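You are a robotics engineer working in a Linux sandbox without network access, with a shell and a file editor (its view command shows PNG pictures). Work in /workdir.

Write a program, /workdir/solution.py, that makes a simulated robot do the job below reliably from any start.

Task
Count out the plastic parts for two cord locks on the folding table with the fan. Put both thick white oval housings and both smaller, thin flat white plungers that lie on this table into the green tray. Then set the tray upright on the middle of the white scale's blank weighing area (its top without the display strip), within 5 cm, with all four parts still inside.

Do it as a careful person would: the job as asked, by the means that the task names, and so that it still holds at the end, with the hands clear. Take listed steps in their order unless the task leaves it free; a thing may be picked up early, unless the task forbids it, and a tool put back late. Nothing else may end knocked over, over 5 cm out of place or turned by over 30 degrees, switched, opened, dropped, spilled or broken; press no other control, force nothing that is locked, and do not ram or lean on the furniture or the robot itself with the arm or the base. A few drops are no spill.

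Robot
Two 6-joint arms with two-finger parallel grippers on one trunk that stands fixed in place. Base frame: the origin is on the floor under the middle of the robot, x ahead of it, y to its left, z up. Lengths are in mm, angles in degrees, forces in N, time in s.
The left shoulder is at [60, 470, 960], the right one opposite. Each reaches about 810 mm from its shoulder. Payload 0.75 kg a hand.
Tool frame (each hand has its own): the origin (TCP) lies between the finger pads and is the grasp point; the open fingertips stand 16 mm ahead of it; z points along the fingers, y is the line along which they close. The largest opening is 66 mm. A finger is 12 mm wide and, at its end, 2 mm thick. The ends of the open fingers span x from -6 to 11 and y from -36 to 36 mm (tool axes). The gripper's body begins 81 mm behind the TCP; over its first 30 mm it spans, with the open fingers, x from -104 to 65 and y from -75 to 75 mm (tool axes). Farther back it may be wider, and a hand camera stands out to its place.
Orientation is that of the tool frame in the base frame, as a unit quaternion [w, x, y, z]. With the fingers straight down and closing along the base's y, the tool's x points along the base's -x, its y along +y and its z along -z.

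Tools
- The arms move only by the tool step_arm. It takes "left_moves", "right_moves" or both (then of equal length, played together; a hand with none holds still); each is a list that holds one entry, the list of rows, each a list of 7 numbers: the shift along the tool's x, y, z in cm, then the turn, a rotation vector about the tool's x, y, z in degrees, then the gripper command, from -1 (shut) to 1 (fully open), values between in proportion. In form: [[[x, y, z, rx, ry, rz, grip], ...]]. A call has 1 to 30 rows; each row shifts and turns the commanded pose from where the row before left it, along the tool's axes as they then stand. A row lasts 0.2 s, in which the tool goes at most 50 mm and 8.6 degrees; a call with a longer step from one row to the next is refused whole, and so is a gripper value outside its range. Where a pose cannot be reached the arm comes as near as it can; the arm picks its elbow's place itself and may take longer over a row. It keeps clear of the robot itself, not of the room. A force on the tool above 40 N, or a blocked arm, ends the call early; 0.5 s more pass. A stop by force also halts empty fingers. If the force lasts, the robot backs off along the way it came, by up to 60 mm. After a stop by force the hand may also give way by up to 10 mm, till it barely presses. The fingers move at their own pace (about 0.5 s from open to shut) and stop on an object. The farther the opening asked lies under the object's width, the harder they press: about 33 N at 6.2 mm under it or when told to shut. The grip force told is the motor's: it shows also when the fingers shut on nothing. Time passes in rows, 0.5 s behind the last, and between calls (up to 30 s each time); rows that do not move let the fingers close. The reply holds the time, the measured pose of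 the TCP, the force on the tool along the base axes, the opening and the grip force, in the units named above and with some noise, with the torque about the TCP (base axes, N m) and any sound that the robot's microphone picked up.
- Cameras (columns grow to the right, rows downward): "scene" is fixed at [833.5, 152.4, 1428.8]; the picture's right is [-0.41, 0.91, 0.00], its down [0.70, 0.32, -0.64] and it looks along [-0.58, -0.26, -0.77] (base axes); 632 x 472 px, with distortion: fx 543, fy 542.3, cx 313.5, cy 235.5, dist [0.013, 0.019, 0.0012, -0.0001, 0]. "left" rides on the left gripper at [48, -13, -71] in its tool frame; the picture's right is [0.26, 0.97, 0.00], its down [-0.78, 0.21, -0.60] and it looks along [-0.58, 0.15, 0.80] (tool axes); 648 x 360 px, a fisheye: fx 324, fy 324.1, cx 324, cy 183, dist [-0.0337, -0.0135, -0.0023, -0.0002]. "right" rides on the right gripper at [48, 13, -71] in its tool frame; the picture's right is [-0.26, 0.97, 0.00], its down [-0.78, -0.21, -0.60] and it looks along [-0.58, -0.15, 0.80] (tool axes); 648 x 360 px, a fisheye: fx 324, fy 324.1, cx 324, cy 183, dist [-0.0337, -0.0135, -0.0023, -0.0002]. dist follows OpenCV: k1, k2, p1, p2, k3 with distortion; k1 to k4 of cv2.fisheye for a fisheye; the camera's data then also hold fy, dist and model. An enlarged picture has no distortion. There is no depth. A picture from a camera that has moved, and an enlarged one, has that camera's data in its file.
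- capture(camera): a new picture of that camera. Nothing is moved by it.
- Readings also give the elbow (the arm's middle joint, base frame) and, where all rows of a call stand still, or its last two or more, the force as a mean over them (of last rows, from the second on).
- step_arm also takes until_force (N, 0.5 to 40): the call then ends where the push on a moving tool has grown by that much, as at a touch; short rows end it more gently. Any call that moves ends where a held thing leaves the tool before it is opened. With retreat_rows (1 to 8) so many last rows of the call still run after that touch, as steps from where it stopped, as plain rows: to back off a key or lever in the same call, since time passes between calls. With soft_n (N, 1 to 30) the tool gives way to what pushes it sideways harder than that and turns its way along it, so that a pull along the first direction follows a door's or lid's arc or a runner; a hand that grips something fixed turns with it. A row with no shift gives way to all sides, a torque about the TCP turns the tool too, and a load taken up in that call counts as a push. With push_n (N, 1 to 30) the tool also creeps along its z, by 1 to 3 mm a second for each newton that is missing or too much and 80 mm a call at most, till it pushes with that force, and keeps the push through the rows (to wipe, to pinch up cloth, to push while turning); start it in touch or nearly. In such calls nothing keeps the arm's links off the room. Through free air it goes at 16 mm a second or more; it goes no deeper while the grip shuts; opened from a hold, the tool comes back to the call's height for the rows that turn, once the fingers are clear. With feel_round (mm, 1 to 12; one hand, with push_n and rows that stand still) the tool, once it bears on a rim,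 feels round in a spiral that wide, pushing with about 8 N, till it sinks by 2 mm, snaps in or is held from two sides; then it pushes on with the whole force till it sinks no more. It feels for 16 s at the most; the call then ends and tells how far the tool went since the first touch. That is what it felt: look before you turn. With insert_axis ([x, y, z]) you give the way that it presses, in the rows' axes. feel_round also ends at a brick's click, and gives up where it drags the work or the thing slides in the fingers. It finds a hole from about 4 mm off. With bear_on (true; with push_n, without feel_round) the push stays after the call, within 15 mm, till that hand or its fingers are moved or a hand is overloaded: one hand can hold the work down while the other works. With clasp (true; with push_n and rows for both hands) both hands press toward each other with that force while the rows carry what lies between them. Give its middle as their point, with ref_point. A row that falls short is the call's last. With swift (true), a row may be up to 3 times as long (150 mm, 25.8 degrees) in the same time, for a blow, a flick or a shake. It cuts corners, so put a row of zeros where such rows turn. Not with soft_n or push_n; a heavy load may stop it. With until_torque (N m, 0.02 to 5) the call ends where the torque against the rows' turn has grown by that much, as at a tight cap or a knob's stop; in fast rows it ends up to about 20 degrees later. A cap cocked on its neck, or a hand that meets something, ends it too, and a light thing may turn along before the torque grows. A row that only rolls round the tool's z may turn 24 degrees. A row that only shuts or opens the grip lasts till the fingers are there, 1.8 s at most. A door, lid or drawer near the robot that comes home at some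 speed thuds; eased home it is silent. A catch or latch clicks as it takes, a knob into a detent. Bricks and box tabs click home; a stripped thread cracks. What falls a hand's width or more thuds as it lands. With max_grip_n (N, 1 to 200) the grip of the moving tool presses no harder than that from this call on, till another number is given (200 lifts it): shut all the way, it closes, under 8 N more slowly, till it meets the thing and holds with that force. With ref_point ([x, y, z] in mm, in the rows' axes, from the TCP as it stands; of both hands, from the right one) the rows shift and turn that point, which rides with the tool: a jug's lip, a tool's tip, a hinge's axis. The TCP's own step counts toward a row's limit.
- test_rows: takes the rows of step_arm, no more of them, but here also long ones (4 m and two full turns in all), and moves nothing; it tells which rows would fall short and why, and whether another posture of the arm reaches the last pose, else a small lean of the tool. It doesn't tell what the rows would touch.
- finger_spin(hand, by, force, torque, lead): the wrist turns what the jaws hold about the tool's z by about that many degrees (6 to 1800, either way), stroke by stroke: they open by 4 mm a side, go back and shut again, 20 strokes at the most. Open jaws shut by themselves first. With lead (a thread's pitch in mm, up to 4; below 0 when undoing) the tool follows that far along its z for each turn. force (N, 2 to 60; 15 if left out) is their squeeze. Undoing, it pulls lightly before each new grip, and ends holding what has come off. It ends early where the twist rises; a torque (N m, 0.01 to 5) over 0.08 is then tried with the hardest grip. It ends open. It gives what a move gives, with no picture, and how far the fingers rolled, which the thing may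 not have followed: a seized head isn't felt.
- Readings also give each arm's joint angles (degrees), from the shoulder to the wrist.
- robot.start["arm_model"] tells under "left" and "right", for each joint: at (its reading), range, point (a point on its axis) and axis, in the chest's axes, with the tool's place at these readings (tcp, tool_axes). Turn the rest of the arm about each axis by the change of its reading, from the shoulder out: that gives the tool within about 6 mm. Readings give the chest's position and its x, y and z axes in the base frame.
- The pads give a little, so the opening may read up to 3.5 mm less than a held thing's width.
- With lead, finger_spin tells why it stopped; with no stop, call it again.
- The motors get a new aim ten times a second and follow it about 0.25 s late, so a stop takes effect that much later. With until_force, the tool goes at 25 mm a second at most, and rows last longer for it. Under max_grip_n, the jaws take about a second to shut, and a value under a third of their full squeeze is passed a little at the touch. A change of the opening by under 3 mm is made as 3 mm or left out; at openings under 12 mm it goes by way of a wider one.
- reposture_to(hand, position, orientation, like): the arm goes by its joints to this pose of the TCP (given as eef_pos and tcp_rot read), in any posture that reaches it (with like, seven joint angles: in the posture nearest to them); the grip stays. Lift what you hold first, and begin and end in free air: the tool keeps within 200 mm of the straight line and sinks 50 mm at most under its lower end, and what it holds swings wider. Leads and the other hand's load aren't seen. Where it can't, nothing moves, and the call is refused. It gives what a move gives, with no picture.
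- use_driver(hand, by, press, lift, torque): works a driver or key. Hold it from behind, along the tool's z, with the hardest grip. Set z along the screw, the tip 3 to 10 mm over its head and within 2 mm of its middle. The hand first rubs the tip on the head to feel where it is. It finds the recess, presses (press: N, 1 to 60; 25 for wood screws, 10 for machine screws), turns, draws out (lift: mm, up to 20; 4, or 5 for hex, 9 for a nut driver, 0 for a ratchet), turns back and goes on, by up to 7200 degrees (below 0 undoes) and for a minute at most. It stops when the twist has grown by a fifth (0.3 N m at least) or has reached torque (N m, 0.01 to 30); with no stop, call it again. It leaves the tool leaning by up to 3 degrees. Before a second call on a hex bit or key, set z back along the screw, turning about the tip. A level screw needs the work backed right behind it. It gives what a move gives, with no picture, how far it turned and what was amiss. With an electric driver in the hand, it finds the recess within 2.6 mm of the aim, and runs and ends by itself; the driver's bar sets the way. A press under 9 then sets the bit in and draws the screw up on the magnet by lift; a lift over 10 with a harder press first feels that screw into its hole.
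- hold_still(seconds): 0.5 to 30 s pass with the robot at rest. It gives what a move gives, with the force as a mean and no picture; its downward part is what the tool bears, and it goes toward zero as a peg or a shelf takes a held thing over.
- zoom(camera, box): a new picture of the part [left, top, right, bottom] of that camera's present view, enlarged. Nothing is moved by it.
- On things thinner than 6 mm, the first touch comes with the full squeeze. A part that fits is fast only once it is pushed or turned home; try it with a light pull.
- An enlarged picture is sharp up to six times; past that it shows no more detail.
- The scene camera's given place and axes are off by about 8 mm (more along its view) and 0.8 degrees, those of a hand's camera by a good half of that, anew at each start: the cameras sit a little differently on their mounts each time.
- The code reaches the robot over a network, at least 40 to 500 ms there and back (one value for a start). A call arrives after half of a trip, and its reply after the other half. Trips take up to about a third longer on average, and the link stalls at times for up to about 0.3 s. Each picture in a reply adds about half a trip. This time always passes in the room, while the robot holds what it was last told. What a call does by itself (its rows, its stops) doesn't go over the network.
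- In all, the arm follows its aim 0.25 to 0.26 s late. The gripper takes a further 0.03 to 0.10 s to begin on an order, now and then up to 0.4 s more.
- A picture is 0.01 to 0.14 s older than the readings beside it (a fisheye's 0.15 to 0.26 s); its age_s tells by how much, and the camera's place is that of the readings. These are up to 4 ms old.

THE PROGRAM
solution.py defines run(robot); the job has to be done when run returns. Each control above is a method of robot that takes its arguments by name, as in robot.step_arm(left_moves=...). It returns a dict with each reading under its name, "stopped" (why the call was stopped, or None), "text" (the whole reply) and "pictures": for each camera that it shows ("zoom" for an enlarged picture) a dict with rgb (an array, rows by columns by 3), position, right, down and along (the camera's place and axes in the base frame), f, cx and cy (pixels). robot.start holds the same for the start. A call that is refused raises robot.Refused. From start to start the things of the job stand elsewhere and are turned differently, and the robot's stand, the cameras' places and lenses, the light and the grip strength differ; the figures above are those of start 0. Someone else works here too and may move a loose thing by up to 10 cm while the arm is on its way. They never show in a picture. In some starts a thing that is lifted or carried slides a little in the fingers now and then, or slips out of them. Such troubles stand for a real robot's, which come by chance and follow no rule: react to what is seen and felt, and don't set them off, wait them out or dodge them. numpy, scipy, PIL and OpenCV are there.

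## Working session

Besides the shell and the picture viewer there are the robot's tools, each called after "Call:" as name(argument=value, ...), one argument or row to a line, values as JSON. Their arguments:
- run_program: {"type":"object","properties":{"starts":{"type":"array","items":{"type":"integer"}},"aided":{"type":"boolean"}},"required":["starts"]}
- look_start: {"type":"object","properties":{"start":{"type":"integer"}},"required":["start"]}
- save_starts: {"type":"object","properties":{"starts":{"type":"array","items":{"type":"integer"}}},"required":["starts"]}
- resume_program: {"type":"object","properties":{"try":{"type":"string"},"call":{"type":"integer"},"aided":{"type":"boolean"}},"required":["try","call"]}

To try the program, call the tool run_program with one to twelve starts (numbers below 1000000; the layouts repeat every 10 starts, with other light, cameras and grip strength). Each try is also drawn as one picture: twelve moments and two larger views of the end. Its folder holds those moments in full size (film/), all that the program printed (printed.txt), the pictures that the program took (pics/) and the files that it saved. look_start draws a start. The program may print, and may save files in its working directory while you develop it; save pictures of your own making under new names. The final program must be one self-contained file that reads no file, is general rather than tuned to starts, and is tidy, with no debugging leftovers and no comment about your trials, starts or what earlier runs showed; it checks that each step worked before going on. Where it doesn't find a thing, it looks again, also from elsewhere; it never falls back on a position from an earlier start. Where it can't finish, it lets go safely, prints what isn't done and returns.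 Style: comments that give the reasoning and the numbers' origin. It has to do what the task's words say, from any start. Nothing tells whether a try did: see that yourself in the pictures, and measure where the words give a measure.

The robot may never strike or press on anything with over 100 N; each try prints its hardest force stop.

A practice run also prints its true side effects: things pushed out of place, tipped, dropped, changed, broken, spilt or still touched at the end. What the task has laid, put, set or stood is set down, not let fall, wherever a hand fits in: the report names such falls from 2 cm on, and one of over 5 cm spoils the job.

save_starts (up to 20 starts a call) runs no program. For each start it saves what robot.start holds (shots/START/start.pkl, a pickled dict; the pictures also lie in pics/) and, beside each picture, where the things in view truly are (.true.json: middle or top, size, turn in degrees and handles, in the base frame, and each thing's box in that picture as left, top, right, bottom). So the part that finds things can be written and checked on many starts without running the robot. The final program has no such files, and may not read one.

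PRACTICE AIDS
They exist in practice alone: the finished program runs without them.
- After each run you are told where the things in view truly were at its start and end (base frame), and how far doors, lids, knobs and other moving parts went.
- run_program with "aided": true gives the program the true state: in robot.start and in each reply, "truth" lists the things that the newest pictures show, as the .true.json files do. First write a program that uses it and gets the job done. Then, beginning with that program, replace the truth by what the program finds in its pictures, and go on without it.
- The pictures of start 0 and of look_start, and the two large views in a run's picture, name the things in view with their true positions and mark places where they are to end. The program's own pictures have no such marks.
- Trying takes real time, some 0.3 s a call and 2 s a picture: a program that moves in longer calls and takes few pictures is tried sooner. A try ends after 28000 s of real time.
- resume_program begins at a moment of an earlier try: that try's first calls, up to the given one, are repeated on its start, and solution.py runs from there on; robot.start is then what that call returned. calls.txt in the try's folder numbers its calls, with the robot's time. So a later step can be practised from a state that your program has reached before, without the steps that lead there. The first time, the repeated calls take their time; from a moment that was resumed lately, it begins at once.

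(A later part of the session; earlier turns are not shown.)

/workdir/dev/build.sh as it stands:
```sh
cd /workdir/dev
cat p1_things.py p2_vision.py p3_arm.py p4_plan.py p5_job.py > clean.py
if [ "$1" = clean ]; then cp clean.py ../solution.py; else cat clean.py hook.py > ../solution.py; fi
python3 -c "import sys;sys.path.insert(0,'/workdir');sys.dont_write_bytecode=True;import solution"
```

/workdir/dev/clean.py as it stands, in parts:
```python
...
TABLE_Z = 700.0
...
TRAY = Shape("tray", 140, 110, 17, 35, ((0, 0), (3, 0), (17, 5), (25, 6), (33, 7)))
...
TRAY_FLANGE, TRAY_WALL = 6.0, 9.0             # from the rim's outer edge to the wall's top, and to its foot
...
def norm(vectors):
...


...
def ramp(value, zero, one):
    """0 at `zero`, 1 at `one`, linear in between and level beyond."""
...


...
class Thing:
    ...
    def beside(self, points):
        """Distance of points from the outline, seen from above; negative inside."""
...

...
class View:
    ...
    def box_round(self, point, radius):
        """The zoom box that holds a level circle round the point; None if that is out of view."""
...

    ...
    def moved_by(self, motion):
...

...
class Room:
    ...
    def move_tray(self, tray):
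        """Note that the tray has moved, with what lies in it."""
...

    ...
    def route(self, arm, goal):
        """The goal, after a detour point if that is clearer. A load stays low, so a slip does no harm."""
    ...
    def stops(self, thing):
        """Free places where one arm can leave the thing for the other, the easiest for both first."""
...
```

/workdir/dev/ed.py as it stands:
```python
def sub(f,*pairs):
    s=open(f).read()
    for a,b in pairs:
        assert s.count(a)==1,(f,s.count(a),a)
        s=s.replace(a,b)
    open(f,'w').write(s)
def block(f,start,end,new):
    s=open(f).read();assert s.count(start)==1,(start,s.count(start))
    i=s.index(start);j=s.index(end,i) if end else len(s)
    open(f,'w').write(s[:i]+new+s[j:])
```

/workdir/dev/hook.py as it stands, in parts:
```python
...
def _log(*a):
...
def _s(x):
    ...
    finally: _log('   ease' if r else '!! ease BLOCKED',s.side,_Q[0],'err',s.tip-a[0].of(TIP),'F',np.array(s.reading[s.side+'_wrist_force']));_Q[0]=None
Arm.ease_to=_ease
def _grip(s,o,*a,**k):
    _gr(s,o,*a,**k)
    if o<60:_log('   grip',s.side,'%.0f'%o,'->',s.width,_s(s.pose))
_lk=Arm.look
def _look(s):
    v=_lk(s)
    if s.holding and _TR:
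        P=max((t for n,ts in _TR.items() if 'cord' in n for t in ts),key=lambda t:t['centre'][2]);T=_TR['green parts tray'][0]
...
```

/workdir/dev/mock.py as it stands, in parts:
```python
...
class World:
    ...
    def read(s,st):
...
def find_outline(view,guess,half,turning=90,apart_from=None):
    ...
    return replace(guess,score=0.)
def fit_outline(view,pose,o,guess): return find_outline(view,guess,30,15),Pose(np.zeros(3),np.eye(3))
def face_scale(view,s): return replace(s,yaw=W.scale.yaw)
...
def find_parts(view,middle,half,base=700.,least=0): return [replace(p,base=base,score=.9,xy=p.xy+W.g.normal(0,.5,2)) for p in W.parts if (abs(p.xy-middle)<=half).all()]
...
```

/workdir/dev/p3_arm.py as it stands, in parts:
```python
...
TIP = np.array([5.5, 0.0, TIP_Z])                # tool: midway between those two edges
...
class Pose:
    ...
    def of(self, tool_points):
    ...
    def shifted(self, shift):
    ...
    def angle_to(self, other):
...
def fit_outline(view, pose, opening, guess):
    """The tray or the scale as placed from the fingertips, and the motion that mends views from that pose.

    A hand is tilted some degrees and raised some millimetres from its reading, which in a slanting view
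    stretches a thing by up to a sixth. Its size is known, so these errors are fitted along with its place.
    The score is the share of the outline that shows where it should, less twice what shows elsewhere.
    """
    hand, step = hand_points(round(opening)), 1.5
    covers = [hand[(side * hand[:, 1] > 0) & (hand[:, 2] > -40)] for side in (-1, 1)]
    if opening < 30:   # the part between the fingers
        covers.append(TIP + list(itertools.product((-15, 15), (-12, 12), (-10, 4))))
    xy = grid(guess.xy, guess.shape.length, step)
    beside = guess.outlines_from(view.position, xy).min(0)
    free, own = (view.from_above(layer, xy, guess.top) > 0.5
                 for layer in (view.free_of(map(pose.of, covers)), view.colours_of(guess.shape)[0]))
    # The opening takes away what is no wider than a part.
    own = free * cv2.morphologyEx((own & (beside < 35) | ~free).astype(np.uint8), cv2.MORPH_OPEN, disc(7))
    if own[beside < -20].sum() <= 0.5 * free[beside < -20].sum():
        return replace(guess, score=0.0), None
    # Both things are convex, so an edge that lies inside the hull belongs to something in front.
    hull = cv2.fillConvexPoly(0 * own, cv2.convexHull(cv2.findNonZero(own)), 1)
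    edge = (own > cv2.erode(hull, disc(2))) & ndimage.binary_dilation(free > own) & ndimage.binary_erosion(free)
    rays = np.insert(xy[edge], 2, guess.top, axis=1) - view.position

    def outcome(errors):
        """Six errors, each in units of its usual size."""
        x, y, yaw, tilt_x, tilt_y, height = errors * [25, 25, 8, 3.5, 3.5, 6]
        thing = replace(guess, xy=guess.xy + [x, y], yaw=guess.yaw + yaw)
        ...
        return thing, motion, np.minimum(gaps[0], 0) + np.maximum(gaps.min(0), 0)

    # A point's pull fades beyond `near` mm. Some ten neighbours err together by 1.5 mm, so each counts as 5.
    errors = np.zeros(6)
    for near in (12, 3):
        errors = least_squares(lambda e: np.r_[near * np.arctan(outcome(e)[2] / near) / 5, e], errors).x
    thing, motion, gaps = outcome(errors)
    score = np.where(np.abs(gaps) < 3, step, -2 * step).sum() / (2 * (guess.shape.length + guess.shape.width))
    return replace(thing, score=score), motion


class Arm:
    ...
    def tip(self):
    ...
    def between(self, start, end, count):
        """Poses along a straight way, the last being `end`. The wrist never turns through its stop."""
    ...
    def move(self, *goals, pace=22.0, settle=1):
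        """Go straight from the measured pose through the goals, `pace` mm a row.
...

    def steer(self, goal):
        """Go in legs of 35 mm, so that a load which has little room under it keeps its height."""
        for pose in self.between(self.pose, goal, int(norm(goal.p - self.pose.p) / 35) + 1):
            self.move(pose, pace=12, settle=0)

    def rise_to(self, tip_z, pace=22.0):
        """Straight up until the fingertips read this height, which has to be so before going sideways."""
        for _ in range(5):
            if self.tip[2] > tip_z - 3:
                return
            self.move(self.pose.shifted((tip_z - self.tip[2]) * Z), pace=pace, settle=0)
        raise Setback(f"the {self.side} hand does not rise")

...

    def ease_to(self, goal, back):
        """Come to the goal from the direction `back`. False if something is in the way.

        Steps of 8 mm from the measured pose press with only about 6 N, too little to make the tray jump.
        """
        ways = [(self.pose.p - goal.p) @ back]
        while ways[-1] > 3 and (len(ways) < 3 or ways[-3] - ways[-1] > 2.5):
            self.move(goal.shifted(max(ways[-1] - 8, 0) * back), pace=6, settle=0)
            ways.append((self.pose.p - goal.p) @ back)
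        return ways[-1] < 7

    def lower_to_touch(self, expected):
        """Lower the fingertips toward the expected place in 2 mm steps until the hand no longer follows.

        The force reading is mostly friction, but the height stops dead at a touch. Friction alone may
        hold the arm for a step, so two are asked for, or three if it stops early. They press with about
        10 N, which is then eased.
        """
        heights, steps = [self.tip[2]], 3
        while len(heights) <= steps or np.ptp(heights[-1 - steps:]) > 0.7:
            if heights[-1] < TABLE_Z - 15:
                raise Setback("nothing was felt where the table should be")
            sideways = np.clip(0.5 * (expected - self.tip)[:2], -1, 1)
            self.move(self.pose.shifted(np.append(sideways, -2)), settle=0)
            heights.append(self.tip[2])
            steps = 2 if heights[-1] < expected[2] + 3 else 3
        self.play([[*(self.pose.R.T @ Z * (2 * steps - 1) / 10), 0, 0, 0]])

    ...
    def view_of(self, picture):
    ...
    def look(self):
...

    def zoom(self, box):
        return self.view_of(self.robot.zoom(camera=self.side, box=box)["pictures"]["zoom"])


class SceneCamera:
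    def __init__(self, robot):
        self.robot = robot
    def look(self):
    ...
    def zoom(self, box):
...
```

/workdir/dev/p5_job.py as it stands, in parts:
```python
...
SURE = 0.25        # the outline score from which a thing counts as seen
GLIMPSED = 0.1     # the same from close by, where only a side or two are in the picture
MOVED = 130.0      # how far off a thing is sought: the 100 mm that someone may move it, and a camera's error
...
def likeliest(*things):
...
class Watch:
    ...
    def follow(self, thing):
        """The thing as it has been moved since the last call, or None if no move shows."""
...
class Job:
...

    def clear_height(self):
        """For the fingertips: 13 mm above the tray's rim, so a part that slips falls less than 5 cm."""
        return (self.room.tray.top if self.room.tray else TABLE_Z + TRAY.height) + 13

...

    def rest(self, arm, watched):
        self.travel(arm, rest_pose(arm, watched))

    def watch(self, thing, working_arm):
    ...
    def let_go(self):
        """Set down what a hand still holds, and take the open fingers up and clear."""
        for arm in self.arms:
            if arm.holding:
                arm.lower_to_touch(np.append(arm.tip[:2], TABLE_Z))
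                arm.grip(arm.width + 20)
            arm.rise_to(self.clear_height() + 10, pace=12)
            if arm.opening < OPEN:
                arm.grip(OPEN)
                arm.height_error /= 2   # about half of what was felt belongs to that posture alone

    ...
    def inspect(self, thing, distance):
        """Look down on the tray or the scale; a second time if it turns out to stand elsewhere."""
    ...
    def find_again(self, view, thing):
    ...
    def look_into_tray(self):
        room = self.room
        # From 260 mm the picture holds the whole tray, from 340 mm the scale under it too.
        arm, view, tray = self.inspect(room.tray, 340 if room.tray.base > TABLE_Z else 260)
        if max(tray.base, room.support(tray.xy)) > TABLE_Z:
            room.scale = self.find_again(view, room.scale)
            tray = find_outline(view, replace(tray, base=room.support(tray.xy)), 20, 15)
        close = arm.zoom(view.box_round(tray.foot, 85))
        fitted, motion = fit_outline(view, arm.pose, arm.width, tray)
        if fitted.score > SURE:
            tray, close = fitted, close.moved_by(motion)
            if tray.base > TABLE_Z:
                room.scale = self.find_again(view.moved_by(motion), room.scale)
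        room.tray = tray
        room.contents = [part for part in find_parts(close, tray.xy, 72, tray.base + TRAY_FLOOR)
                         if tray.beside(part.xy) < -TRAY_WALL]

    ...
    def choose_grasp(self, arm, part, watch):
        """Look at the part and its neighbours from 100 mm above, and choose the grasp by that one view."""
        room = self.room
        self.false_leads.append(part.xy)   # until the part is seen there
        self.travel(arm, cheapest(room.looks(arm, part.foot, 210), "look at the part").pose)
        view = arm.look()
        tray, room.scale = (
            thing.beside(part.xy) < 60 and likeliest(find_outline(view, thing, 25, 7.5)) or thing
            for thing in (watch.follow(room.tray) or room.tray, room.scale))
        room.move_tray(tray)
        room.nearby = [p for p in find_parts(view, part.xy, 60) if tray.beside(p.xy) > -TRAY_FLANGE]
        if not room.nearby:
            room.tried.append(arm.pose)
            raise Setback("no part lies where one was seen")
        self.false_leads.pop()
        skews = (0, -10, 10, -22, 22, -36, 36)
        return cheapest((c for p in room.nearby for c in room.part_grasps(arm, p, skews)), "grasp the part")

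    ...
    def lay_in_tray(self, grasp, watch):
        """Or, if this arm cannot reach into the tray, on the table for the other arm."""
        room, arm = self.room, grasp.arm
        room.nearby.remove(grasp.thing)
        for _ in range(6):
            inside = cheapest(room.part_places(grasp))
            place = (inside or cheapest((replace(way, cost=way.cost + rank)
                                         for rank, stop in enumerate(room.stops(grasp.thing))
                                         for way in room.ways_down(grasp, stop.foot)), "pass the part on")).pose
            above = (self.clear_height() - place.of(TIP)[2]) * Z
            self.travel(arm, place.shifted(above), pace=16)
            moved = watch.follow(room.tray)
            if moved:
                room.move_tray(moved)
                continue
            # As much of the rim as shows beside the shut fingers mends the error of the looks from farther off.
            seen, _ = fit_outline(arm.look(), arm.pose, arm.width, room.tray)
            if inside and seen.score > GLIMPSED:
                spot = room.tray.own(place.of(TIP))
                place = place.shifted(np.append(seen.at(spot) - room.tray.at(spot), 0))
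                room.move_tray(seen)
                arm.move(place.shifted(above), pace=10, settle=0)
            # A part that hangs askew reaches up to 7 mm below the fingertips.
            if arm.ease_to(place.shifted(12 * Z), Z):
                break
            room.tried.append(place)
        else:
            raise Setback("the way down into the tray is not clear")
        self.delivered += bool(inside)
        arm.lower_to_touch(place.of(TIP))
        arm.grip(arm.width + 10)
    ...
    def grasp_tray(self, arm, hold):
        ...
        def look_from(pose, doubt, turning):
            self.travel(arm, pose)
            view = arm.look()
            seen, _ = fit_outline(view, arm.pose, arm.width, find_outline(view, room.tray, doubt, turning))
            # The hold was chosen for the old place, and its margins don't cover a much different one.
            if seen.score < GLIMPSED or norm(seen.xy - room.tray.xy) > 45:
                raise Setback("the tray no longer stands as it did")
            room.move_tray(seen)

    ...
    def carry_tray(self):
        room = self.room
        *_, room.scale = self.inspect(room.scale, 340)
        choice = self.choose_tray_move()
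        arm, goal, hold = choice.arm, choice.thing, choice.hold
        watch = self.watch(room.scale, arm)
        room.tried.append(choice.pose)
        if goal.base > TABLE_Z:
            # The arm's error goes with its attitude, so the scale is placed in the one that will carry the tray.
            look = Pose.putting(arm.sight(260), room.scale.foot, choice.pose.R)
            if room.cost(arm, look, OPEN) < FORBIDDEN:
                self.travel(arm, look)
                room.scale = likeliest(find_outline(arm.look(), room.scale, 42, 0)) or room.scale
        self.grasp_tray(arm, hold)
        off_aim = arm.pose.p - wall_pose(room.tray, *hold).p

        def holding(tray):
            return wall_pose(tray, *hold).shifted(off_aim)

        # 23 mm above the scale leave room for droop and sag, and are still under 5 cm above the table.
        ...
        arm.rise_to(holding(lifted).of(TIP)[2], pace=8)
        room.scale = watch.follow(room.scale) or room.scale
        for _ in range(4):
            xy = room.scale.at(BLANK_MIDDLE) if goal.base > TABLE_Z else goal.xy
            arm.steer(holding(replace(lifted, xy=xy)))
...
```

```bash
cd /workdir/dev; python3 - <<'E'
from ed import *
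sub('p3_arm.py',
("    The score is the share of the outline that shows where it should, less twice what shows elsewhere.\n    \"\"\"\n",
 "    The thing is None unless a tenth of its outline shows where it should, beyond twice what shows elsewhere.\n    \"\"\"\n    unseen = None, Pose(np.zeros(3), np.eye(3))\n"),
("        return replace(guess, score=0.0), None\n","        return unseen\n"),
("    return replace(thing, score=score), motion\n","    return (replace(thing, score=score), motion) if score > 0.1 else unseen\n"),
('''    def zoom(self, box):
        return self.view_of(self.robot.zoom(camera=self.side, box=box)["pictures"]["zoom"])
''','''    def zoom(self, box):
        return self.view_of(self.robot.zoom(camera=self.side, box=box)["pictures"]["zoom"])

    def fit(self, view, guess):
        return fit_outline(view, self.pose, self.width, guess)
'''),
("            if self.tip[2] > tip_z - 3:","            if self.tip[2] > tip_z - 2.5:"),
("        for _ in range(5):\n            if self.tip","        for _ in range(7):\n            if self.tip"),
('''        hold the arm for a step, so two are asked for, or three if it stops early. They press with about
        10 N, which is then eased.''','''        hold the arm for a step, so two are asked for, and up to five the earlier it stops. They press with
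        10 N at most, which is then eased.'''),
("heights, steps = [self.tip[2]], 3","heights, steps = [self.tip[2]], 5"),
("            steps = 2 if heights[-1] < expected[2] + 3 else 3\n","            steps = 2 + int(3 * ramp(heights[-1] - expected[2], 0, 9))\n"))
block('p3_arm.py','    def steer(self','    def rise_to(','''    def steer(self, *goals):
        """Go in legs of 35 mm or 15 degrees, so that a load which has little room under it keeps its height."""
        for goal in goals:
            legs = int(max(norm(goal.p - self.pose.p) / 35, goal.angle_to(self.pose) / 15)) + 1
            for pose in self.between(self.pose, goal, legs):
                self.move(pose, pace=12, settle=0)

''')
block('p3_arm.py','    def ease_to(self','    def lower_to_touch(','''    def ease_to(self, goal, back):
        """Come to the goal from the direction `back`. If something is in the way, back off and return False.

        A blocked step of 8 mm presses with about 6 N, too little to make the tray jump. A free one gains
        4 mm or more, except for the first, which friction may swallow.
        """
        ways = [(self.pose.p - goal.p) @ back]
        while ways[-1] > 3 and (len(ways) < 3 or ways[-2] - ways[-1] > 2):
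            self.move(goal.shifted(max(ways[-1] - 8, 0) * back), pace=6, settle=0)
            ways.append((self.pose.p - goal.p) @ back)
        if ways[-1] > 7:
            self.move(self.pose.shifted(20 * back), pace=10, settle=0)
        return ways[-1] <= 7

''')
s=open('p5_job.py').read()
i=s.index('GLIMPSED = ');j=s.index('\n',i)+1;open('p5_job.py','w').write(s[:i]+s[j:])
block('p5_job.py','    def clear_height(self):','    def rest(self','''    def clear_height(self, arm):
        """For the fingertips. A held part passes low over the tray's rim, so if it slips it falls under 5 cm."""
        rim = self.room.tray.top if self.room.tray else TABLE_Z + TRAY.height
        return rim + (10 if arm.holding else 15)

    def travel(self, arm, goal):
        if norm(goal.p - arm.pose.p) > 8 or goal.angle_to(arm.pose) > 4:
            arm.rise_to(self.clear_height(arm))
            go = arm.steer if arm.holding else arm.move
            go(*self.room.route(arm, goal))

''')
block('p5_job.py','        close = arm.zoom(view.box_round(tray.foot, 85))','        room.contents = [part for part in find_parts(close','''        fitted, motion = arm.fit(view, tray)
        room.tray = tray = fitted or tray
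        if tray.base > TABLE_Z:
            room.scale = self.find_again(view.moved_by(motion), room.scale)
        close = arm.zoom(view.moved_by(motion).box_round(tray.foot, 85)).moved_by(motion)
''')
block('p5_job.py','        tray, room.scale = (\n','        if not room.nearby:','''        room.move_tray(watch.follow(room.tray) or room.tray)
        if room.tray.beside(part.xy) < 60:
            fitted, motion = arm.fit(view, find_outline(view, room.tray, 30, 7.5))
            room.move_tray(fitted or room.tray)
            view = view.moved_by(motion)
        if room.scale.beside(part.xy) < 60:
            room.scale = likeliest(find_outline(view, room.scale, 25, 7.5)) or room.scale
        room.nearby = [p for p in find_parts(view, part.xy, 60) if room.tray.beside(p.xy) > -TRAY_FLANGE]
''')
sub('p5_job.py',("arm.rise_to(self.clear_height() + 10, pace=12)","arm.rise_to(self.clear_height(arm) + 8, pace=12)"),
("        room.nearby.remove(grasp.thing)\n        for _ in range(6):","        room.nearby.remove(grasp.thing)\n        # A part that hangs low may itself have pushed the tray, so further tries go higher.\n        for height in self.clear_height(arm) + np.array([0, 4, 8, 8, 8]):"),
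('''            above = (self.clear_height() - place.of(TIP)[2]) * Z
            self.travel(arm, place.shifted(above), pace=16)
''','''            above = (height - place.of(TIP)[2]) * Z
            arm.rise_to(height, pace=16)
            self.travel(arm, place.shifted(above))
'''),
('''fit_outline(arm.look(), arm.pose, arm.width, room.tray)
            if inside and seen.score > GLIMPSED:''','''arm.fit(arm.look(), room.tray)
            if inside and seen:'''),
("reaches up to 7 mm below","reaches up to 12 mm below"),
("fit_outline(view, arm.pose, arm.width, find_outline(view, room.tray, doubt, turning))","arm.fit(view, find_outline(view, room.tray, doubt, turning))"),
("if seen.score < GLIMPSED or norm(","if not seen or norm("),
("        *_, room.scale = self.inspect(room.scale, 340)\n","        arm, view, scale = self.inspect(room.scale, 340)\n        room.scale = arm.fit(view, scale)[0] or scale\n"),
("                room.scale = likeliest(find_outline(arm.look(), room.scale, 42, 0)) or room.scale\n",
 "                room.scale = watch.follow(room.scale) or room.scale\n                room.scale = arm.fit(arm.look(), room.scale)[0] or room.scale\n"))
sub('mock.py',("return find_outline(view,guess,30,15),Pose","return likeliest(find_outline(view,guess,30,15)),Pose"))
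sub('hook.py',("Arm.ease_to=_ease\n","Arm.ease_to=_ease\n_st=Arm.steer\ndef _steer(s,*a):\n    _Q[0]=[round(float(s.tip[2]),1)]\n    try: _st(s,*a)\n    finally: _log('   steer',s.side,_Q[0],_s(a[-1]),'err',s.tip-a[-1].of(TIP));_Q[0]=None\nArm.steer=_steer\n"))
E
sh build.sh; python3 mock.py 0 10 0 hook; python3 mock.py 0 60 1; awk 'length>120{print FILENAME": "FNR}' p*.py; python3 -m pyflakes clean.py 2>&1 | head
```

```text
10 of 10 {'fan': 32, 'beaker': 36, 'bottle': 99, 'bench': 19, 'hand': 80}
(0, 1) ok=False scale [470. 190.] tray [441. -23.] ['moved housing [ 429. -188.]', 'slip2'] {'slipped': 1, 'a part is nowhere to be seen': 16} out[[389.0, -74.0]] {} 74s
(4, 1) ok=True scale [420. 140.] tray [407. -51.] ['moved tray [483. -88.]', 'slip1'] {'slipped': 1} out[] {'fan': 5} 15s
(30, 1) ok=True scale [420. 140.] tray [ 379. -129.] ['slip2'] {'slipped': 1} out[] {'fan': 3} 12s
57 of 60 {'fan': 3, 'beaker': 11, 'bottle': 28, 'bench': 8, 'hand': 51}
python3.13: No module named pyflakes
```

```bash
cd /workdir/dev; sh build.sh; grep -c "def fit(self" ../solution.py; grep -c "dev hook" ../solution.py; ls ../runs | tail -2
```

```text
1
1
013_start117
013_start118
```

Call:
run_program(
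  starts=[101,105,115,116,119,120,122,123,124,125],
  aided=true,
)

```text
start 101: the program ran to its end; ended at 385 s after 307 calls; force stops 0; side effects: none; picture: runs/014_start101/film.png
truly, at the start (base frame, mm): cord lock housing middle [269.0, 103.0, 704.0], turned -44.0 degrees; pass tray top [401.0, -37.0, 704.0], turned -2.0 degrees; cord lock plunger middle [354.0, -261.0, 702.0], turned 69.0 degrees; cord lock housing middle [366.0, -358.0, 704.0], turned 97.0 degrees; cord lock plunger middle [329.0, -210.0, 702.0], turned 76.0 degrees; green parts tray middle [401.0, -37.0, 717.0], turned -2.0 degrees; kitchen scale pan top [488.0, 140.0, 718.0], turned -90.0 degrees; kitchen scale tare button middle [384.0, 85.0, 719.0], slid to -0.0 (shut 0.0, open 2.0); kitchen scale middle [470.0, 140.0, 709.0], turned -90.0 degrees; beaker of tea middle [400.0, -500.0, 753.0], turned -90.0 degrees; desk fan vanes middle [696.0, -256.0, 965.0], turned to -0.0 degrees (shut 0.0, open 180.0); spray bottle trigger middle [406.0, -614.0, 925.0], turned to -0.0 degrees (shut 0.0, open 20.0); desk fan middle [689.0, -215.0, 899.0], turned 10.0 degrees; folding table middle [550.0, -251.0, 350.0], turned -84.0 degrees; desk fan speed dial middle [701.0, -284.0, 747.0], turned to 0.0 degrees (shut 0.0, open 120.0); spray bottle middle [410.0, -650.0, 835.0], turned -84.0 degrees
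truly, at the end (base frame, mm): cord lock housing middle [523.0, 127.0, 726.0], turned -57.0 degrees; pass tray top [495.0, 144.0, 722.0], turned -2.0 degrees; cord lock plunger middle [519.0, 154.0, 724.0], turned 144.0 degrees; cord lock housing middle [494.0, 128.0, 726.0], turned 85.0 degrees; cord lock plunger middle [464.0, 143.0, 724.0], turned 119.0 degrees; green parts tray middle [495.0, 144.0, 735.0], turned -2.0 degrees; kitchen scale pan top [488.0, 140.0, 718.0], turned -90.0 degrees; beaker of tea middle [400.0, -500.0, 753.0], turned -90.0 degrees; kitchen scale tare button middle [384.0, 85.0, 719.0], slid to -0.0 (shut 0.0, open 2.0); kitchen scale middle [470.0, 140.0, 709.0], turned -90.0 degrees; desk fan vanes middle [696.0, -256.0, 965.0], turned to 0.0 degrees (shut 0.0, open 180.0); folding table middle [550.0, -251.0, 350.0], turned -84.0 degrees; desk fan middle [689.0, -215.0, 899.0], turned 10.0 degrees
truly, parts that move: kitchen scale tare button slides from 0 (shut) to 2 (open) mm: -0 at the start, -0 to -0 on the way, -0 at the end; desk fan vanes turns from 0 (shut) to 180 (open) degrees: -0 at the start, -0 to -0 on the way, 0 at the end; spray bottle trigger turns from 0 (shut) to 20 (open) degrees: -0 at the start, -0 to -0 on the way, -0 at the end; desk fan speed dial turns from 0 (shut) to 120 (open) degrees: 0 at the start, 0 to 0 on the way, 0 at the end
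Done: the tray stands on the scale with the four parts in it.
calls 307 pics 79 sim 384 real 621 cpu 68

start 105: the program ran to its end; ended at 395 s after 322 calls; force stops 0; side effects: none; picture: runs/014_start105/film.png
truly, at the start (base frame, mm): cord lock housing middle [301.0, 93.0, 704.0], turned 81.0 degrees; pass tray top [464.0, -31.0, 704.0], turned 86.0 degrees; cord lock plunger middle [358.0, -184.0, 702.0], turned -86.0 degrees; cord lock housing middle [453.0, -153.0, 704.0], turned -128.0 degrees; cord lock plunger middle [387.0, -53.0, 702.0], turned 59.0 degrees; green parts tray middle [464.0, -31.0, 717.0], turned 86.0 degrees; kitchen scale pan top [488.0, 190.0, 718.0], turned -90.0 degrees; desk fan vanes middle [696.0, -206.0, 965.0], turned to -0.0 degrees (shut 0.0, open 180.0); beaker of tea middle [400.0, -450.0, 753.0], turned -90.0 degrees; desk fan middle [689.0, -165.0, 899.0], turned 10.0 degrees; kitchen scale tare button middle [384.0, 135.0, 719.0], slid to -0.0 (shut 0.0, open 2.0); desk fan speed dial middle [701.0, -234.0, 747.0], turned to 0.0 degrees (shut 0.0, open 120.0); folding table middle [549.0, -201.0, 350.0], turned -84.0 degrees; kitchen scale middle [470.0, 190.0, 709.0], turned -90.0 degrees; spray bottle middle [410.0, -600.0, 835.0], turned -84.0 degrees; dish cloth middle [671.0, -491.0, 701.0], its own corners [[505.0, -344.0, 701.0], [524.0, -646.0, 702.0], [827.0, -633.0, 701.0], [809.0, -331.0, 703.0]], 100% lying open
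truly, at the end (base frame, mm): cord lock housing middle [482.0, 154.0, 726.0], turned 72.0 degrees; pass tray top [483.0, 178.0, 722.0], turned 85.0 degrees; cord lock plunger middle [496.0, 179.0, 724.0], turned -77.0 degrees; cord lock housing middle [468.0, 183.0, 726.0], turned -165.0 degrees; cord lock plunger middle [507.0, 205.0, 724.0], turned 135.0 degrees; green parts tray middle [483.0, 178.0, 735.0], turned 85.0 degrees; kitchen scale pan top [488.0, 190.0, 718.0], turned -90.0 degrees; beaker of tea middle [400.0, -450.0, 753.0], turned -90.0 degrees; kitchen scale tare button middle [384.0, 135.0, 719.0], slid to -0.0 (shut 0.0, open 2.0); kitchen scale middle [470.0, 190.0, 709.0], turned -90.0 degrees; spray bottle middle [410.0, -600.0, 835.0], turned -84.0 degrees; desk fan vanes middle [696.0, -206.0, 965.0], turned to 0.0 degrees (shut 0.0, open 180.0)
truly, parts that move: desk fan vanes turns from 0 (shut) to 180 (open) degrees: -0 at the start, -0 to -0 on the way, 0 at the end; kitchen scale tare button slides from 0 (shut) to 2 (open) mm: -0 at the start, -0 to -0 on the way, -0 at the end; desk fan speed dial turns from 0 (shut) to 120 (open) degrees: 0 at the start, 0 to 0 on the way, 0 at the end; spray bottle trigger turns from 0 (shut) to 20 (open) degrees: -0 at the start, -0 to -0 on the way, -0 at the end
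Done: the tray stands on the scale with the four parts in it.
calls 322 pics 88 sim 395 real 661 cpu 70

start 115: the program ran to its end; ended at 361 s after 312 calls; force stops 0; side effects: none; picture: runs/014_start115/film.png
truly, at the start (base frame, mm): cord lock housing middle [301.0, 93.0, 704.0], turned 81.0 degrees; pass tray top [464.0, -31.0, 704.0], turned 86.0 degrees; cord lock plunger middle [358.0, -184.0, 702.0], turned -86.0 degrees; cord lock housing middle [453.0, -153.0, 704.0], turned -128.0 degrees; cord lock plunger middle [387.0, -53.0, 702.0], turned 59.0 degrees; green parts tray middle [464.0, -31.0, 717.0], turned 86.0 degrees; kitchen scale pan top [488.0, 190.0, 718.0], turned -90.0 degrees; kitchen scale tare button middle [384.0, 135.0, 719.0], slid to -0.0 (shut 0.0, open 2.0); kitchen scale middle [470.0, 190.0, 709.0], turned -90.0 degrees; beaker of tea middle [400.0, -450.0, 753.0], turned -90.0 degrees; desk fan vanes middle [696.0, -206.0, 965.0], turned to -0.0 degrees (shut 0.0, open 180.0); spray bottle trigger middle [406.0, -564.0, 925.0], turned to -0.0 degrees (shut 0.0, open 20.0); desk fan middle [689.0, -165.0, 899.0], turned 10.0 degrees; desk fan speed dial middle [701.0, -234.0, 747.0], turned to 0.0 degrees (shut 0.0, open 120.0); spray bottle middle [410.0, -600.0, 835.0], turned -84.0 degrees; folding table middle [550.0, -201.0, 350.0], turned -84.0 degrees
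truly, at the end (base frame, mm): cord lock housing middle [503.0, 182.0, 726.0], turned 12.0 degrees; pass tray top [486.0, 185.0, 722.0], turned 84.0 degrees; cord lock plunger middle [501.0, 209.0, 724.0], turned -44.0 degrees; cord lock housing middle [486.0, 159.0, 726.0], turned -111.0 degrees; cord lock plunger middle [465.0, 185.0, 724.0], turned 106.0 degrees; green parts tray middle [486.0, 185.0, 735.0], turned 84.0 degrees; kitchen scale pan top [488.0, 190.0, 718.0], turned -90.0 degrees; beaker of tea middle [400.0, -450.0, 753.0], turned -90.0 degrees; kitchen scale tare button middle [384.0, 135.0, 719.0], slid to -0.0 (shut 0.0, open 2.0); spray bottle trigger middle [406.0, -564.0, 925.0], turned to -0.0 degrees (shut 0.0, open 20.0); kitchen scale middle [470.0, 190.0, 709.0], turned -90.0 degrees; spray bottle middle [410.0, -600.0, 835.0], turned -84.0 degrees; desk fan vanes middle [696.0, -206.0, 965.0], turned to 0.0 degrees (shut 0.0, open 180.0); folding table middle [550.0, -201.0, 350.0], turned -84.0 degrees
truly, parts that move: kitchen scale tare button slides from 0 (shut) to 2 (open) mm: -0 at the start, -0 to -0 on the way, -0 at the end; desk fan vanes turns from 0 (shut) to 180 (open) degrees: -0 at the start, -0 to -0 on the way, 0 at the end; spray bottle trigger turns from 0 (shut) to 20 (open) degrees: -0 at the start, -0 to -0 on the way, -0 at the end; desk fan speed dial turns from 0 (shut) to 120 (open) degrees: 0 at the start, 0 to 0 on the way, 0 at the end
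Done: the tray stands on the scale with the four parts in it.
calls 312 pics 82 sim 361 real 605 cpu 70

start 116: the program ran to its end; ended at 357 s after 292 calls; force stops 0; side effects: none; picture: runs/014_start116/film.png
truly, at the start (base frame, mm): cord lock housing middle [391.0, 27.0, 704.0], turned 169.0 degrees; pass tray top [500.0, -29.0, 704.0], turned -105.0 degrees; cord lock plunger middle [434.0, -169.0, 702.0], turned -17.0 degrees; cord lock housing middle [392.0, -279.0, 704.0], turned 36.0 degrees; cord lock plunger middle [383.0, -59.0, 702.0], turned 16.0 degrees; green parts tray middle [500.0, -29.0, 717.0], turned -105.0 degrees; kitchen scale pan top [538.0, 190.0, 718.0], turned -90.0 degrees; kitchen scale tare button middle [434.0, 135.0, 719.0], slid to -0.0 (shut 0.0, open 2.0); kitchen scale middle [520.0, 190.0, 709.0], turned -90.0 degrees; beaker of tea middle [450.0, -450.0, 753.0], turned -90.0 degrees; desk fan vanes middle [746.0, -206.0, 965.0], turned to -0.0 degrees (shut 0.0, open 180.0); desk fan middle [739.0, -165.0, 899.0], turned 10.0 degrees; folding table middle [599.0, -201.0, 350.0], turned -84.0 degrees; desk fan speed dial middle [751.0, -234.0, 747.0], turned to 0.0 degrees (shut 0.0, open 120.0)
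truly, at the end (base frame, mm): cord lock housing middle [532.0, 177.0, 726.0], turned 133.0 degrees; pass tray top [551.0, 172.0, 722.0], turned -104.0 degrees; cord lock plunger middle [538.0, 148.0, 724.0], turned -16.0 degrees; cord lock housing middle [559.0, 170.0, 726.0], turned 50.0 degrees; cord lock plunger middle [552.0, 200.0, 724.0], turned -9.0 degrees; green parts tray middle [551.0, 172.0, 735.0], turned -104.0 degrees; kitchen scale pan top [538.0, 190.0, 718.0], turned -90.0 degrees; beaker of tea middle [450.0, -450.0, 753.0], turned -90.0 degrees; kitchen scale tare button middle [434.0, 135.0, 719.0], slid to -0.0 (shut 0.0, open 2.0); kitchen scale middle [520.0, 190.0, 709.0], turned -90.0 degrees
truly, parts that move: kitchen scale tare button slides from 0 (shut) to 2 (open) mm: -0 at the start, -0 to -0 on the way, -0 at the end; desk fan vanes turns from 0 (shut) to 180 (open) degrees: -0 at the start, -0 to -0 on the way, 0 at the end; desk fan speed dial turns from 0 (shut) to 120 (open) degrees: 0 at the start, 0 to 0 on the way, 0 at the end; spray bottle trigger turns from 0 (shut) to 20 (open) degrees: -0 at the start, -0 to -0 on the way, -0 at the end
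Done: the tray stands on the scale with the four parts in it.
calls 292 pics 80 sim 357 real 577 cpu 60

start 119: the program ran to its end; ended at 495 s after 358 calls; force stops 0; side effects: none; picture: runs/014_start119/film.png
truly, at the start (base frame, mm): cord lock housing middle [292.0, 128.0, 704.0], turned 44.0 degrees; pass tray top [432.0, 34.0, 704.0], turned 69.0 degrees; cord lock plunger middle [387.0, -109.0, 702.0], turned 104.0 degrees; cord lock housing middle [509.0, -177.0, 704.0], turned -32.0 degrees; cord lock plunger middle [393.0, 161.0, 702.0], turned -42.0 degrees; green parts tray middle [432.0, 34.0, 717.0], turned 69.0 degrees; kitchen scale pan top [488.0, 290.0, 718.0], turned -90.0 degrees; kitchen scale tare button middle [384.0, 235.0, 719.0], slid to -0.0 (shut 0.0, open 2.0); kitchen scale middle [470.0, 290.0, 709.0], turned -90.0 degrees; beaker of tea middle [400.0, -350.0, 753.0], turned -90.0 degrees; desk fan vanes middle [696.0, -106.0, 965.0], turned to -0.0 degrees (shut 0.0, open 180.0); spray bottle trigger middle [406.0, -464.0, 925.0], turned to -0.0 degrees (shut 0.0, open 20.0); desk fan middle [689.0, -65.0, 899.0], turned 10.0 degrees; desk fan speed dial middle [701.0, -134.0, 747.0], turned to 0.0 degrees (shut 0.0, open 120.0); folding table middle [550.0, -101.0, 350.0], turned -84.0 degrees; spray bottle middle [410.0, -500.0, 835.0], turned -84.0 degrees
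truly, at the end (base frame, mm): cord lock housing middle [478.0, 279.0, 726.0], turned 27.0 degrees; pass tray top [496.0, 289.0, 722.0], turned 70.0 degrees; cord lock plunger middle [473.0, 256.0, 724.0], turned 147.0 degrees; cord lock housing middle [503.0, 284.0, 726.0], turned -162.0 degrees; cord lock plunger middle [491.0, 319.0, 724.0], turned 74.0 degrees; green parts tray middle [496.0, 289.0, 735.0], turned 70.0 degrees; kitchen scale pan top [488.0, 290.0, 718.0], turned -90.0 degrees; spray bottle trigger middle [406.0, -464.0, 925.0], turned to -0.0 degrees (shut 0.0, open 20.0); beaker of tea middle [400.0, -350.0, 753.0], turned -90.0 degrees; kitchen scale tare button middle [384.0, 235.0, 719.0], slid to -0.0 (shut 0.0, open 2.0); spray bottle middle [410.0, -500.0, 835.0], turned -84.0 degrees; kitchen scale middle [470.0, 290.0, 709.0], turned -90.0 degrees
truly, parts that move: kitchen scale tare button slides from 0 (shut) to 2 (open) mm: -0 at the start, -0 to -0 on the way, -0 at the end; desk fan vanes turns from 0 (shut) to 180 (open) degrees: -0 at the start, -0 to -0 on the way, 0 at the end; spray bottle trigger turns from 0 (shut) to 20 (open) degrees: -0 at the start, -0 to -0 on the way, -0 at the end; desk fan speed dial turns from 0 (shut) to 120 (open) degrees: 0 at the start, 0 to 0 on the way, 0 at the end
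Setback: stopped in row 3 (right hand): the held thing left the tool; the commanded pose is now the measured one
Done: the tray stands on the scale with the four parts in it.
calls 358 pics 135 sim 495 real 747 cpu 110

start 120: the program ran to its end; ended at 381 s after 302 calls; force stops 0; side effects: none; picture: runs/014_start120/film.png
truly, at the start (base frame, mm): cord lock housing middle [292.0, 39.0, 704.0], turned 64.0 degrees; pass tray top [441.0, -23.0, 704.0], turned -3.0 degrees; cord lock plunger middle [380.0, -124.0, 702.0], turned 107.0 degrees; cord lock housing middle [434.0, -146.0, 704.0], turned -153.0 degrees; cord lock plunger middle [336.0, 1.0, 702.0], turned -138.0 degrees; green parts tray middle [441.0, -23.0, 717.0], turned -3.0 degrees; kitchen scale pan top [488.0, 190.0, 718.0], turned -90.0 degrees; kitchen scale tare button middle [384.0, 135.0, 719.0], slid to -0.0 (shut 0.0, open 2.0); kitchen scale middle [470.0, 190.0, 709.0], turned -90.0 degrees; beaker of tea middle [400.0, -450.0, 753.0], turned -90.0 degrees; desk fan vanes middle [696.0, -206.0, 965.0], turned to -0.0 degrees (shut 0.0, open 180.0); spray bottle trigger middle [406.0, -564.0, 925.0], turned to -0.0 degrees (shut 0.0, open 20.0); desk fan middle [689.0, -165.0, 899.0], turned 10.0 degrees; folding table middle [549.0, -201.0, 350.0], turned -84.0 degrees; desk fan speed dial middle [701.0, -234.0, 747.0], turned to 0.0 degrees (shut 0.0, open 120.0); spray bottle middle [410.0, -600.0, 835.0], turned -84.0 degrees
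truly, at the end (base frame, mm): cord lock housing middle [461.0, 163.0, 726.0], turned 80.0 degrees; pass tray top [490.0, 179.0, 722.0], turned -3.0 degrees; cord lock plunger middle [487.0, 192.0, 724.0], turned 171.0 degrees; cord lock housing middle [518.0, 191.0, 726.0], turned -129.0 degrees; cord lock plunger middle [488.0, 170.0, 724.0], turned -172.0 degrees; green parts tray middle [490.0, 179.0, 735.0], turned -3.0 degrees; kitchen scale pan top [488.0, 190.0, 718.0], turned -90.0 degrees; beaker of tea middle [400.0, -450.0, 753.0], turned -90.0 degrees; kitchen scale tare button middle [384.0, 135.0, 719.0], slid to -0.0 (shut 0.0, open 2.0); spray bottle trigger middle [406.0, -564.0, 925.0], turned to -0.0 degrees (shut 0.0, open 20.0); kitchen scale middle [470.0, 190.0, 709.0], turned -90.0 degrees; spray bottle middle [410.0, -600.0, 835.0], turned -84.0 degrees; desk fan vanes middle [696.0, -206.0, 965.0], turned to 0.0 degrees (shut 0.0, open 180.0)
truly, parts that move: kitchen scale tare button slides from 0 (shut) to 2 (open) mm: -0 at the start, -0 to -0 on the way, -0 at the end; desk fan vanes turns from 0 (shut) to 180 (open) degrees: -0 at the start, -0 to -0 on the way, 0 at the end; spray bottle trigger turns from 0 (shut) to 20 (open) degrees: -0 at the start, -0 to -0 on the way, -0 at the end; desk fan speed dial turns from 0 (shut) to 120 (open) degrees: 0 at the start, 0 to 0 on the way, 0 at the end
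Done: the tray stands on the scale with the four parts in it.
calls 302 pics 78 sim 380 real 607 cpu 67

start 122: the program ran to its end; ended at 475 s after 403 calls; force stops 0; side effects: none; picture: runs/014_start122/film.png
truly, at the start (base frame, mm): cord lock housing middle [276.0, -88.0, 704.0], turned -84.0 degrees; pass tray top [463.0, -114.0, 704.0], turned -85.0 degrees; cord lock plunger middle [378.0, -62.0, 702.0], turned 173.0 degrees; cord lock housing middle [344.0, -206.0, 704.0], turned -66.0 degrees; cord lock plunger middle [357.0, -161.0, 702.0], turned 165.0 degrees; green parts tray middle [463.0, -114.0, 717.0], turned -85.0 degrees; kitchen scale pan top [488.0, 140.0, 718.0], turned -90.0 degrees; kitchen scale tare button middle [384.0, 85.0, 719.0], slid to -0.0 (shut 0.0, open 2.0); kitchen scale middle [470.0, 140.0, 709.0], turned -90.0 degrees; beaker of tea middle [400.0, -500.0, 753.0], turned -90.0 degrees; desk fan vanes middle [696.0, -256.0, 965.0], turned to -0.0 degrees (shut 0.0, open 180.0); desk fan middle [689.0, -215.0, 899.0], turned 10.0 degrees; folding table middle [549.0, -251.0, 350.0], turned -84.0 degrees; desk fan speed dial middle [701.0, -284.0, 747.0], turned to 0.0 degrees (shut 0.0, open 120.0); spray bottle trigger middle [406.0, -614.0, 925.0], turned to -0.0 degrees (shut 0.0, open 20.0); spray bottle middle [410.0, -650.0, 835.0], turned -84.0 degrees
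truly, at the end (base frame, mm): cord lock housing middle [480.0, 111.0, 726.0], turned 90.0 degrees; pass tray top [491.0, 112.0, 722.0], turned -84.0 degrees; cord lock plunger middle [487.0, 85.0, 724.0], turned -174.0 degrees; cord lock housing middle [511.0, 123.0, 726.0], turned -116.0 degrees; cord lock plunger middle [474.0, 132.0, 724.0], turned 96.0 degrees; green parts tray middle [491.0, 112.0, 735.0], turned -84.0 degrees; kitchen scale pan top [488.0, 140.0, 718.0], turned -90.0 degrees; beaker of tea middle [400.0, -500.0, 753.0], turned -90.0 degrees; kitchen scale tare button middle [384.0, 85.0, 719.0], slid to -0.0 (shut 0.0, open 2.0); kitchen scale middle [470.0, 140.0, 709.0], turned -90.0 degrees; spray bottle trigger middle [406.0, -614.0, 925.0], turned to -0.0 degrees (shut 0.0, open 20.0); spray bottle middle [410.0, -650.0, 835.0], turned -84.0 degrees; desk fan vanes middle [696.0, -256.0, 965.0], turned to 0.0 degrees (shut 0.0, open 180.0); folding table middle [549.0, -251.0, 350.0], turned -84.0 degrees
truly, parts that move: kitchen scale tare button slides from 0 (shut) to 2 (open) mm: -0 at the start, -0 to -0 on the way, -0 at the end; desk fan vanes turns from 0 (shut) to 180 (open) degrees: -0 at the start, -0 to -0 on the way, 0 at the end; desk fan speed dial turns from 0 (shut) to 120 (open) degrees: 0 at the start, 0 to 0 on the way, 0 at the end; spray bottle trigger turns from 0 (shut) to 20 (open) degrees: -0 at the start, -0 to -0 on the way, -0 at the end
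Done: the tray stands on the scale with the four parts in it.
calls 403 pics 107 sim 475 real 753 cpu 90

start 123: the program ran to its end; ended at 521 s after 394 calls; force stops 0; side effects: none; picture: runs/014_start123/film.png
truly, at the start (base frame, mm): cord lock housing middle [325.0, 29.0, 704.0], turned -1.0 degrees; pass tray top [442.0, 2.0, 704.0], turned 179.0 degrees; cord lock plunger middle [387.0, -212.0, 702.0], turned 133.0 degrees; cord lock housing middle [383.0, -131.0, 704.0], turned 106.0 degrees; cord lock plunger middle [325.0, 13.0, 702.0], turned -179.0 degrees; green parts tray middle [442.0, 2.0, 717.0], turned 179.0 degrees; kitchen scale pan top [488.0, 190.0, 718.0], turned -90.0 degrees; kitchen scale tare button middle [384.0, 135.0, 719.0], slid to -0.0 (shut 0.0, open 2.0); kitchen scale middle [470.0, 190.0, 709.0], turned -90.0 degrees; desk fan vanes middle [696.0, -206.0, 965.0], turned to -0.0 degrees (shut 0.0, open 180.0); desk fan middle [689.0, -165.0, 899.0], turned 10.0 degrees; beaker of tea middle [400.0, -450.0, 753.0], turned -90.0 degrees
truly, at the end (base frame, mm): cord lock housing middle [460.0, 213.0, 726.0], turned -82.0 degrees; pass tray top [485.0, 197.0, 722.0], turned 178.0 degrees; cord lock plunger middle [457.0, 177.0, 724.0], turned 174.0 degrees; cord lock housing middle [486.0, 209.0, 726.0], turned 54.0 degrees; cord lock plunger middle [515.0, 180.0, 724.0], turned -139.0 degrees; green parts tray middle [485.0, 197.0, 735.0], turned 178.0 degrees; kitchen scale pan top [488.0, 190.0, 718.0], turned -90.0 degrees; beaker of tea middle [400.0, -450.0, 753.0], turned -90.0 degrees; kitchen scale tare button middle [384.0, 135.0, 719.0], slid to -0.0 (shut 0.0, open 2.0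); kitchen scale middle [470.0, 190.0, 709.0], turned -90.0 degrees; desk fan vanes middle [696.0, -206.0, 965.0], turned to 0.0 degrees (shut 0.0, open 180.0)
truly, parts that move: kitchen scale tare button slides from 0 (shut) to 2 (open) mm: -0 at the start, -0 to -0 on the way, -0 at the end; desk fan vanes turns from 0 (shut) to 180 (open) degrees: -0 at the start, -0 to -0 on the way, 0 at the end; spray bottle trigger turns from 0 (shut) to 20 (open) degrees: -0 at the start, -0 to -0 on the way, -0 at the end; desk fan speed dial turns from 0 (shut) to 120 (open) degrees: 0 at the start, 0 to 0 on the way, 0 at the end
Done: the tray stands on the scale with the four parts in it.
calls 394 pics 106 sim 520 real 786 cpu 96

start 124: the program ran to its end; ended at 394 s after 294 calls; force stops 0; side effects: none; picture: runs/014_start124/film.png
truly, at the start (base frame, mm): cord lock housing middle [266.0, 125.0, 704.0], turned 155.0 degrees; pass tray top [407.0, -51.0, 704.0], turned 84.0 degrees; cord lock plunger middle [383.0, -186.0, 702.0], turned 166.0 degrees; cord lock housing middle [312.0, -162.0, 704.0], turned -1.0 degrees; cord lock plunger middle [308.0, -49.0, 702.0], turned -58.0 degrees; green parts tray middle [407.0, -51.0, 717.0], turned 84.0 degrees; kitchen scale pan top [438.0, 140.0, 718.0], turned -90.0 degrees; desk fan vanes middle [646.0, -256.0, 965.0], turned to -0.0 degrees (shut 0.0, open 180.0); kitchen scale middle [420.0, 140.0, 709.0], turned -90.0 degrees; kitchen scale tare button middle [334.0, 85.0, 719.0], slid to -0.0 (shut 0.0, open 2.0); desk fan middle [639.0, -215.0, 899.0], turned 10.0 degrees; desk fan speed dial middle [651.0, -284.0, 747.0], turned to 0.0 degrees (shut 0.0, open 120.0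); folding table middle [499.0, -251.0, 350.0], turned -84.0 degrees; beaker of tea middle [350.0, -500.0, 753.0], turned -90.0 degrees
truly, at the end (base frame, mm): cord lock housing middle [463.0, 137.0, 726.0], turned 125.0 degrees; pass tray top [449.0, 139.0, 722.0], turned 83.0 degrees; cord lock plunger middle [456.0, 169.0, 724.0], turned 171.0 degrees; cord lock housing middle [446.0, 113.0, 726.0], turned 74.0 degrees; cord lock plunger middle [431.0, 140.0, 724.0], turned -46.0 degrees; green parts tray middle [449.0, 139.0, 735.0], turned 83.0 degrees; kitchen scale pan top [438.0, 140.0, 718.0], turned -90.0 degrees; beaker of tea middle [350.0, -500.0, 753.0], turned -90.0 degrees; kitchen scale tare button middle [334.0, 85.0, 719.0], slid to -0.0 (shut 0.0, open 2.0); kitchen scale middle [420.0, 140.0, 709.0], turned -90.0 degrees; desk fan vanes middle [646.0, -256.0, 965.0], turned to 0.0 degrees (shut 0.0, open 180.0); desk fan middle [639.0, -215.0, 899.0], turned 10.0 degrees; folding table middle [499.0, -251.0, 350.0], turned -84.0 degrees; desk fan speed dial middle [651.0, -284.0, 747.0], turned to 0.0 degrees (shut 0.0, open 120.0)
truly, parts that move: desk fan vanes turns from 0 (shut) to 180 (open) degrees: -0 at the start, -0 to -0 on the way, 0 at the end; kitchen scale tare button slides from 0 (shut) to 2 (open) mm: -0 at the start, -0 to -0 on the way, -0 at the end; desk fan speed dial turns from 0 (shut) to 120 (open) degrees: 0 at the start, 0 to 0 on the way, 0 at the end; spray bottle trigger turns from 0 (shut) to 20 (open) degrees: -0 at the start, -0 to -0 on the way, -0 at the end
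Done: the tray stands on the scale with the four parts in it.
calls 294 pics 76 sim 394 real 645 cpu 72

start 125: the program ran to its end; ended at 519 s after 319 calls; force stops 0; side effects: none; picture: runs/014_start125/film.png
truly, at the start (base frame, mm): cord lock housing middle [301.0, 93.0, 704.0], turned 81.0 degrees; pass tray top [464.0, -31.0, 704.0], turned 86.0 degrees; cord lock plunger middle [358.0, -184.0, 702.0], turned -86.0 degrees; cord lock housing middle [453.0, -153.0, 704.0], turned -128.0 degrees; cord lock plunger middle [387.0, -53.0, 702.0], turned 59.0 degrees; green parts tray middle [464.0, -31.0, 717.0], turned 86.0 degrees; kitchen scale pan top [488.0, 190.0, 718.0], turned -90.0 degrees; kitchen scale tare button middle [384.0, 135.0, 719.0], slid to -0.0 (shut 0.0, open 2.0); kitchen scale middle [470.0, 190.0, 709.0], turned -90.0 degrees; desk fan vanes middle [696.0, -206.0, 965.0], turned to -0.0 degrees (shut 0.0, open 180.0); desk fan middle [689.0, -165.0, 899.0], turned 10.0 degrees; beaker of tea middle [400.0, -450.0, 753.0], turned -90.0 degrees; folding table middle [549.0, -201.0, 350.0], turned -84.0 degrees; desk fan speed dial middle [701.0, -234.0, 747.0], turned to 0.0 degrees (shut 0.0, open 120.0); spray bottle trigger middle [406.0, -564.0, 925.0], turned to -0.0 degrees (shut 0.0, open 20.0)
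truly, at the end (base frame, mm): cord lock housing middle [472.0, 216.0, 726.0], turned 36.0 degrees; pass tray top [485.0, 184.0, 722.0], turned 87.0 degrees; cord lock plunger middle [483.0, 160.0, 724.0], turned -15.0 degrees; cord lock housing middle [500.0, 185.0, 726.0], turned -165.0 degrees; cord lock plunger middle [506.0, 214.0, 724.0], turned 131.0 degrees; green parts tray middle [485.0, 184.0, 735.0], turned 87.0 degrees; kitchen scale pan top [488.0, 190.0, 718.0], turned -90.0 degrees; beaker of tea middle [400.0, -450.0, 753.0], turned -90.0 degrees; kitchen scale tare button middle [384.0, 135.0, 719.0], slid to -0.0 (shut 0.0, open 2.0); spray bottle trigger middle [406.0, -564.0, 925.0], turned to -0.0 degrees (shut 0.0, open 20.0); kitchen scale middle [470.0, 190.0, 709.0], turned -90.0 degrees; spray bottle middle [410.0, -600.0, 835.0], turned -84.0 degrees; desk fan vanes middle [696.0, -206.0, 965.0], turned to 0.0 degrees (shut 0.0, open 180.0); folding table middle [549.0, -201.0, 350.0], turned -84.0 degrees
truly, parts that move: kitchen scale tare button slides from 0 (shut) to 2 (open) mm: -0 at the start, -0 to -0 on the way, -0 at the end; desk fan vanes turns from 0 (shut) to 180 (open) degrees: -0 at the start, -0 to -0 on the way, 0 at the end; desk fan speed dial turns from 0 (shut) to 120 (open) degrees: 0 at the start, 0 to 0 on the way, 0 at the end; spray bottle trigger turns from 0 (shut) to 20 (open) degrees: -0 at the start, -0 to -0 on the way, -0 at the end
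Setback: the part no longer lies as it did
Done: the tray stands on the scale with the four parts in it.
calls 319 pics 93 sim 519 real 764 cpu 77
```

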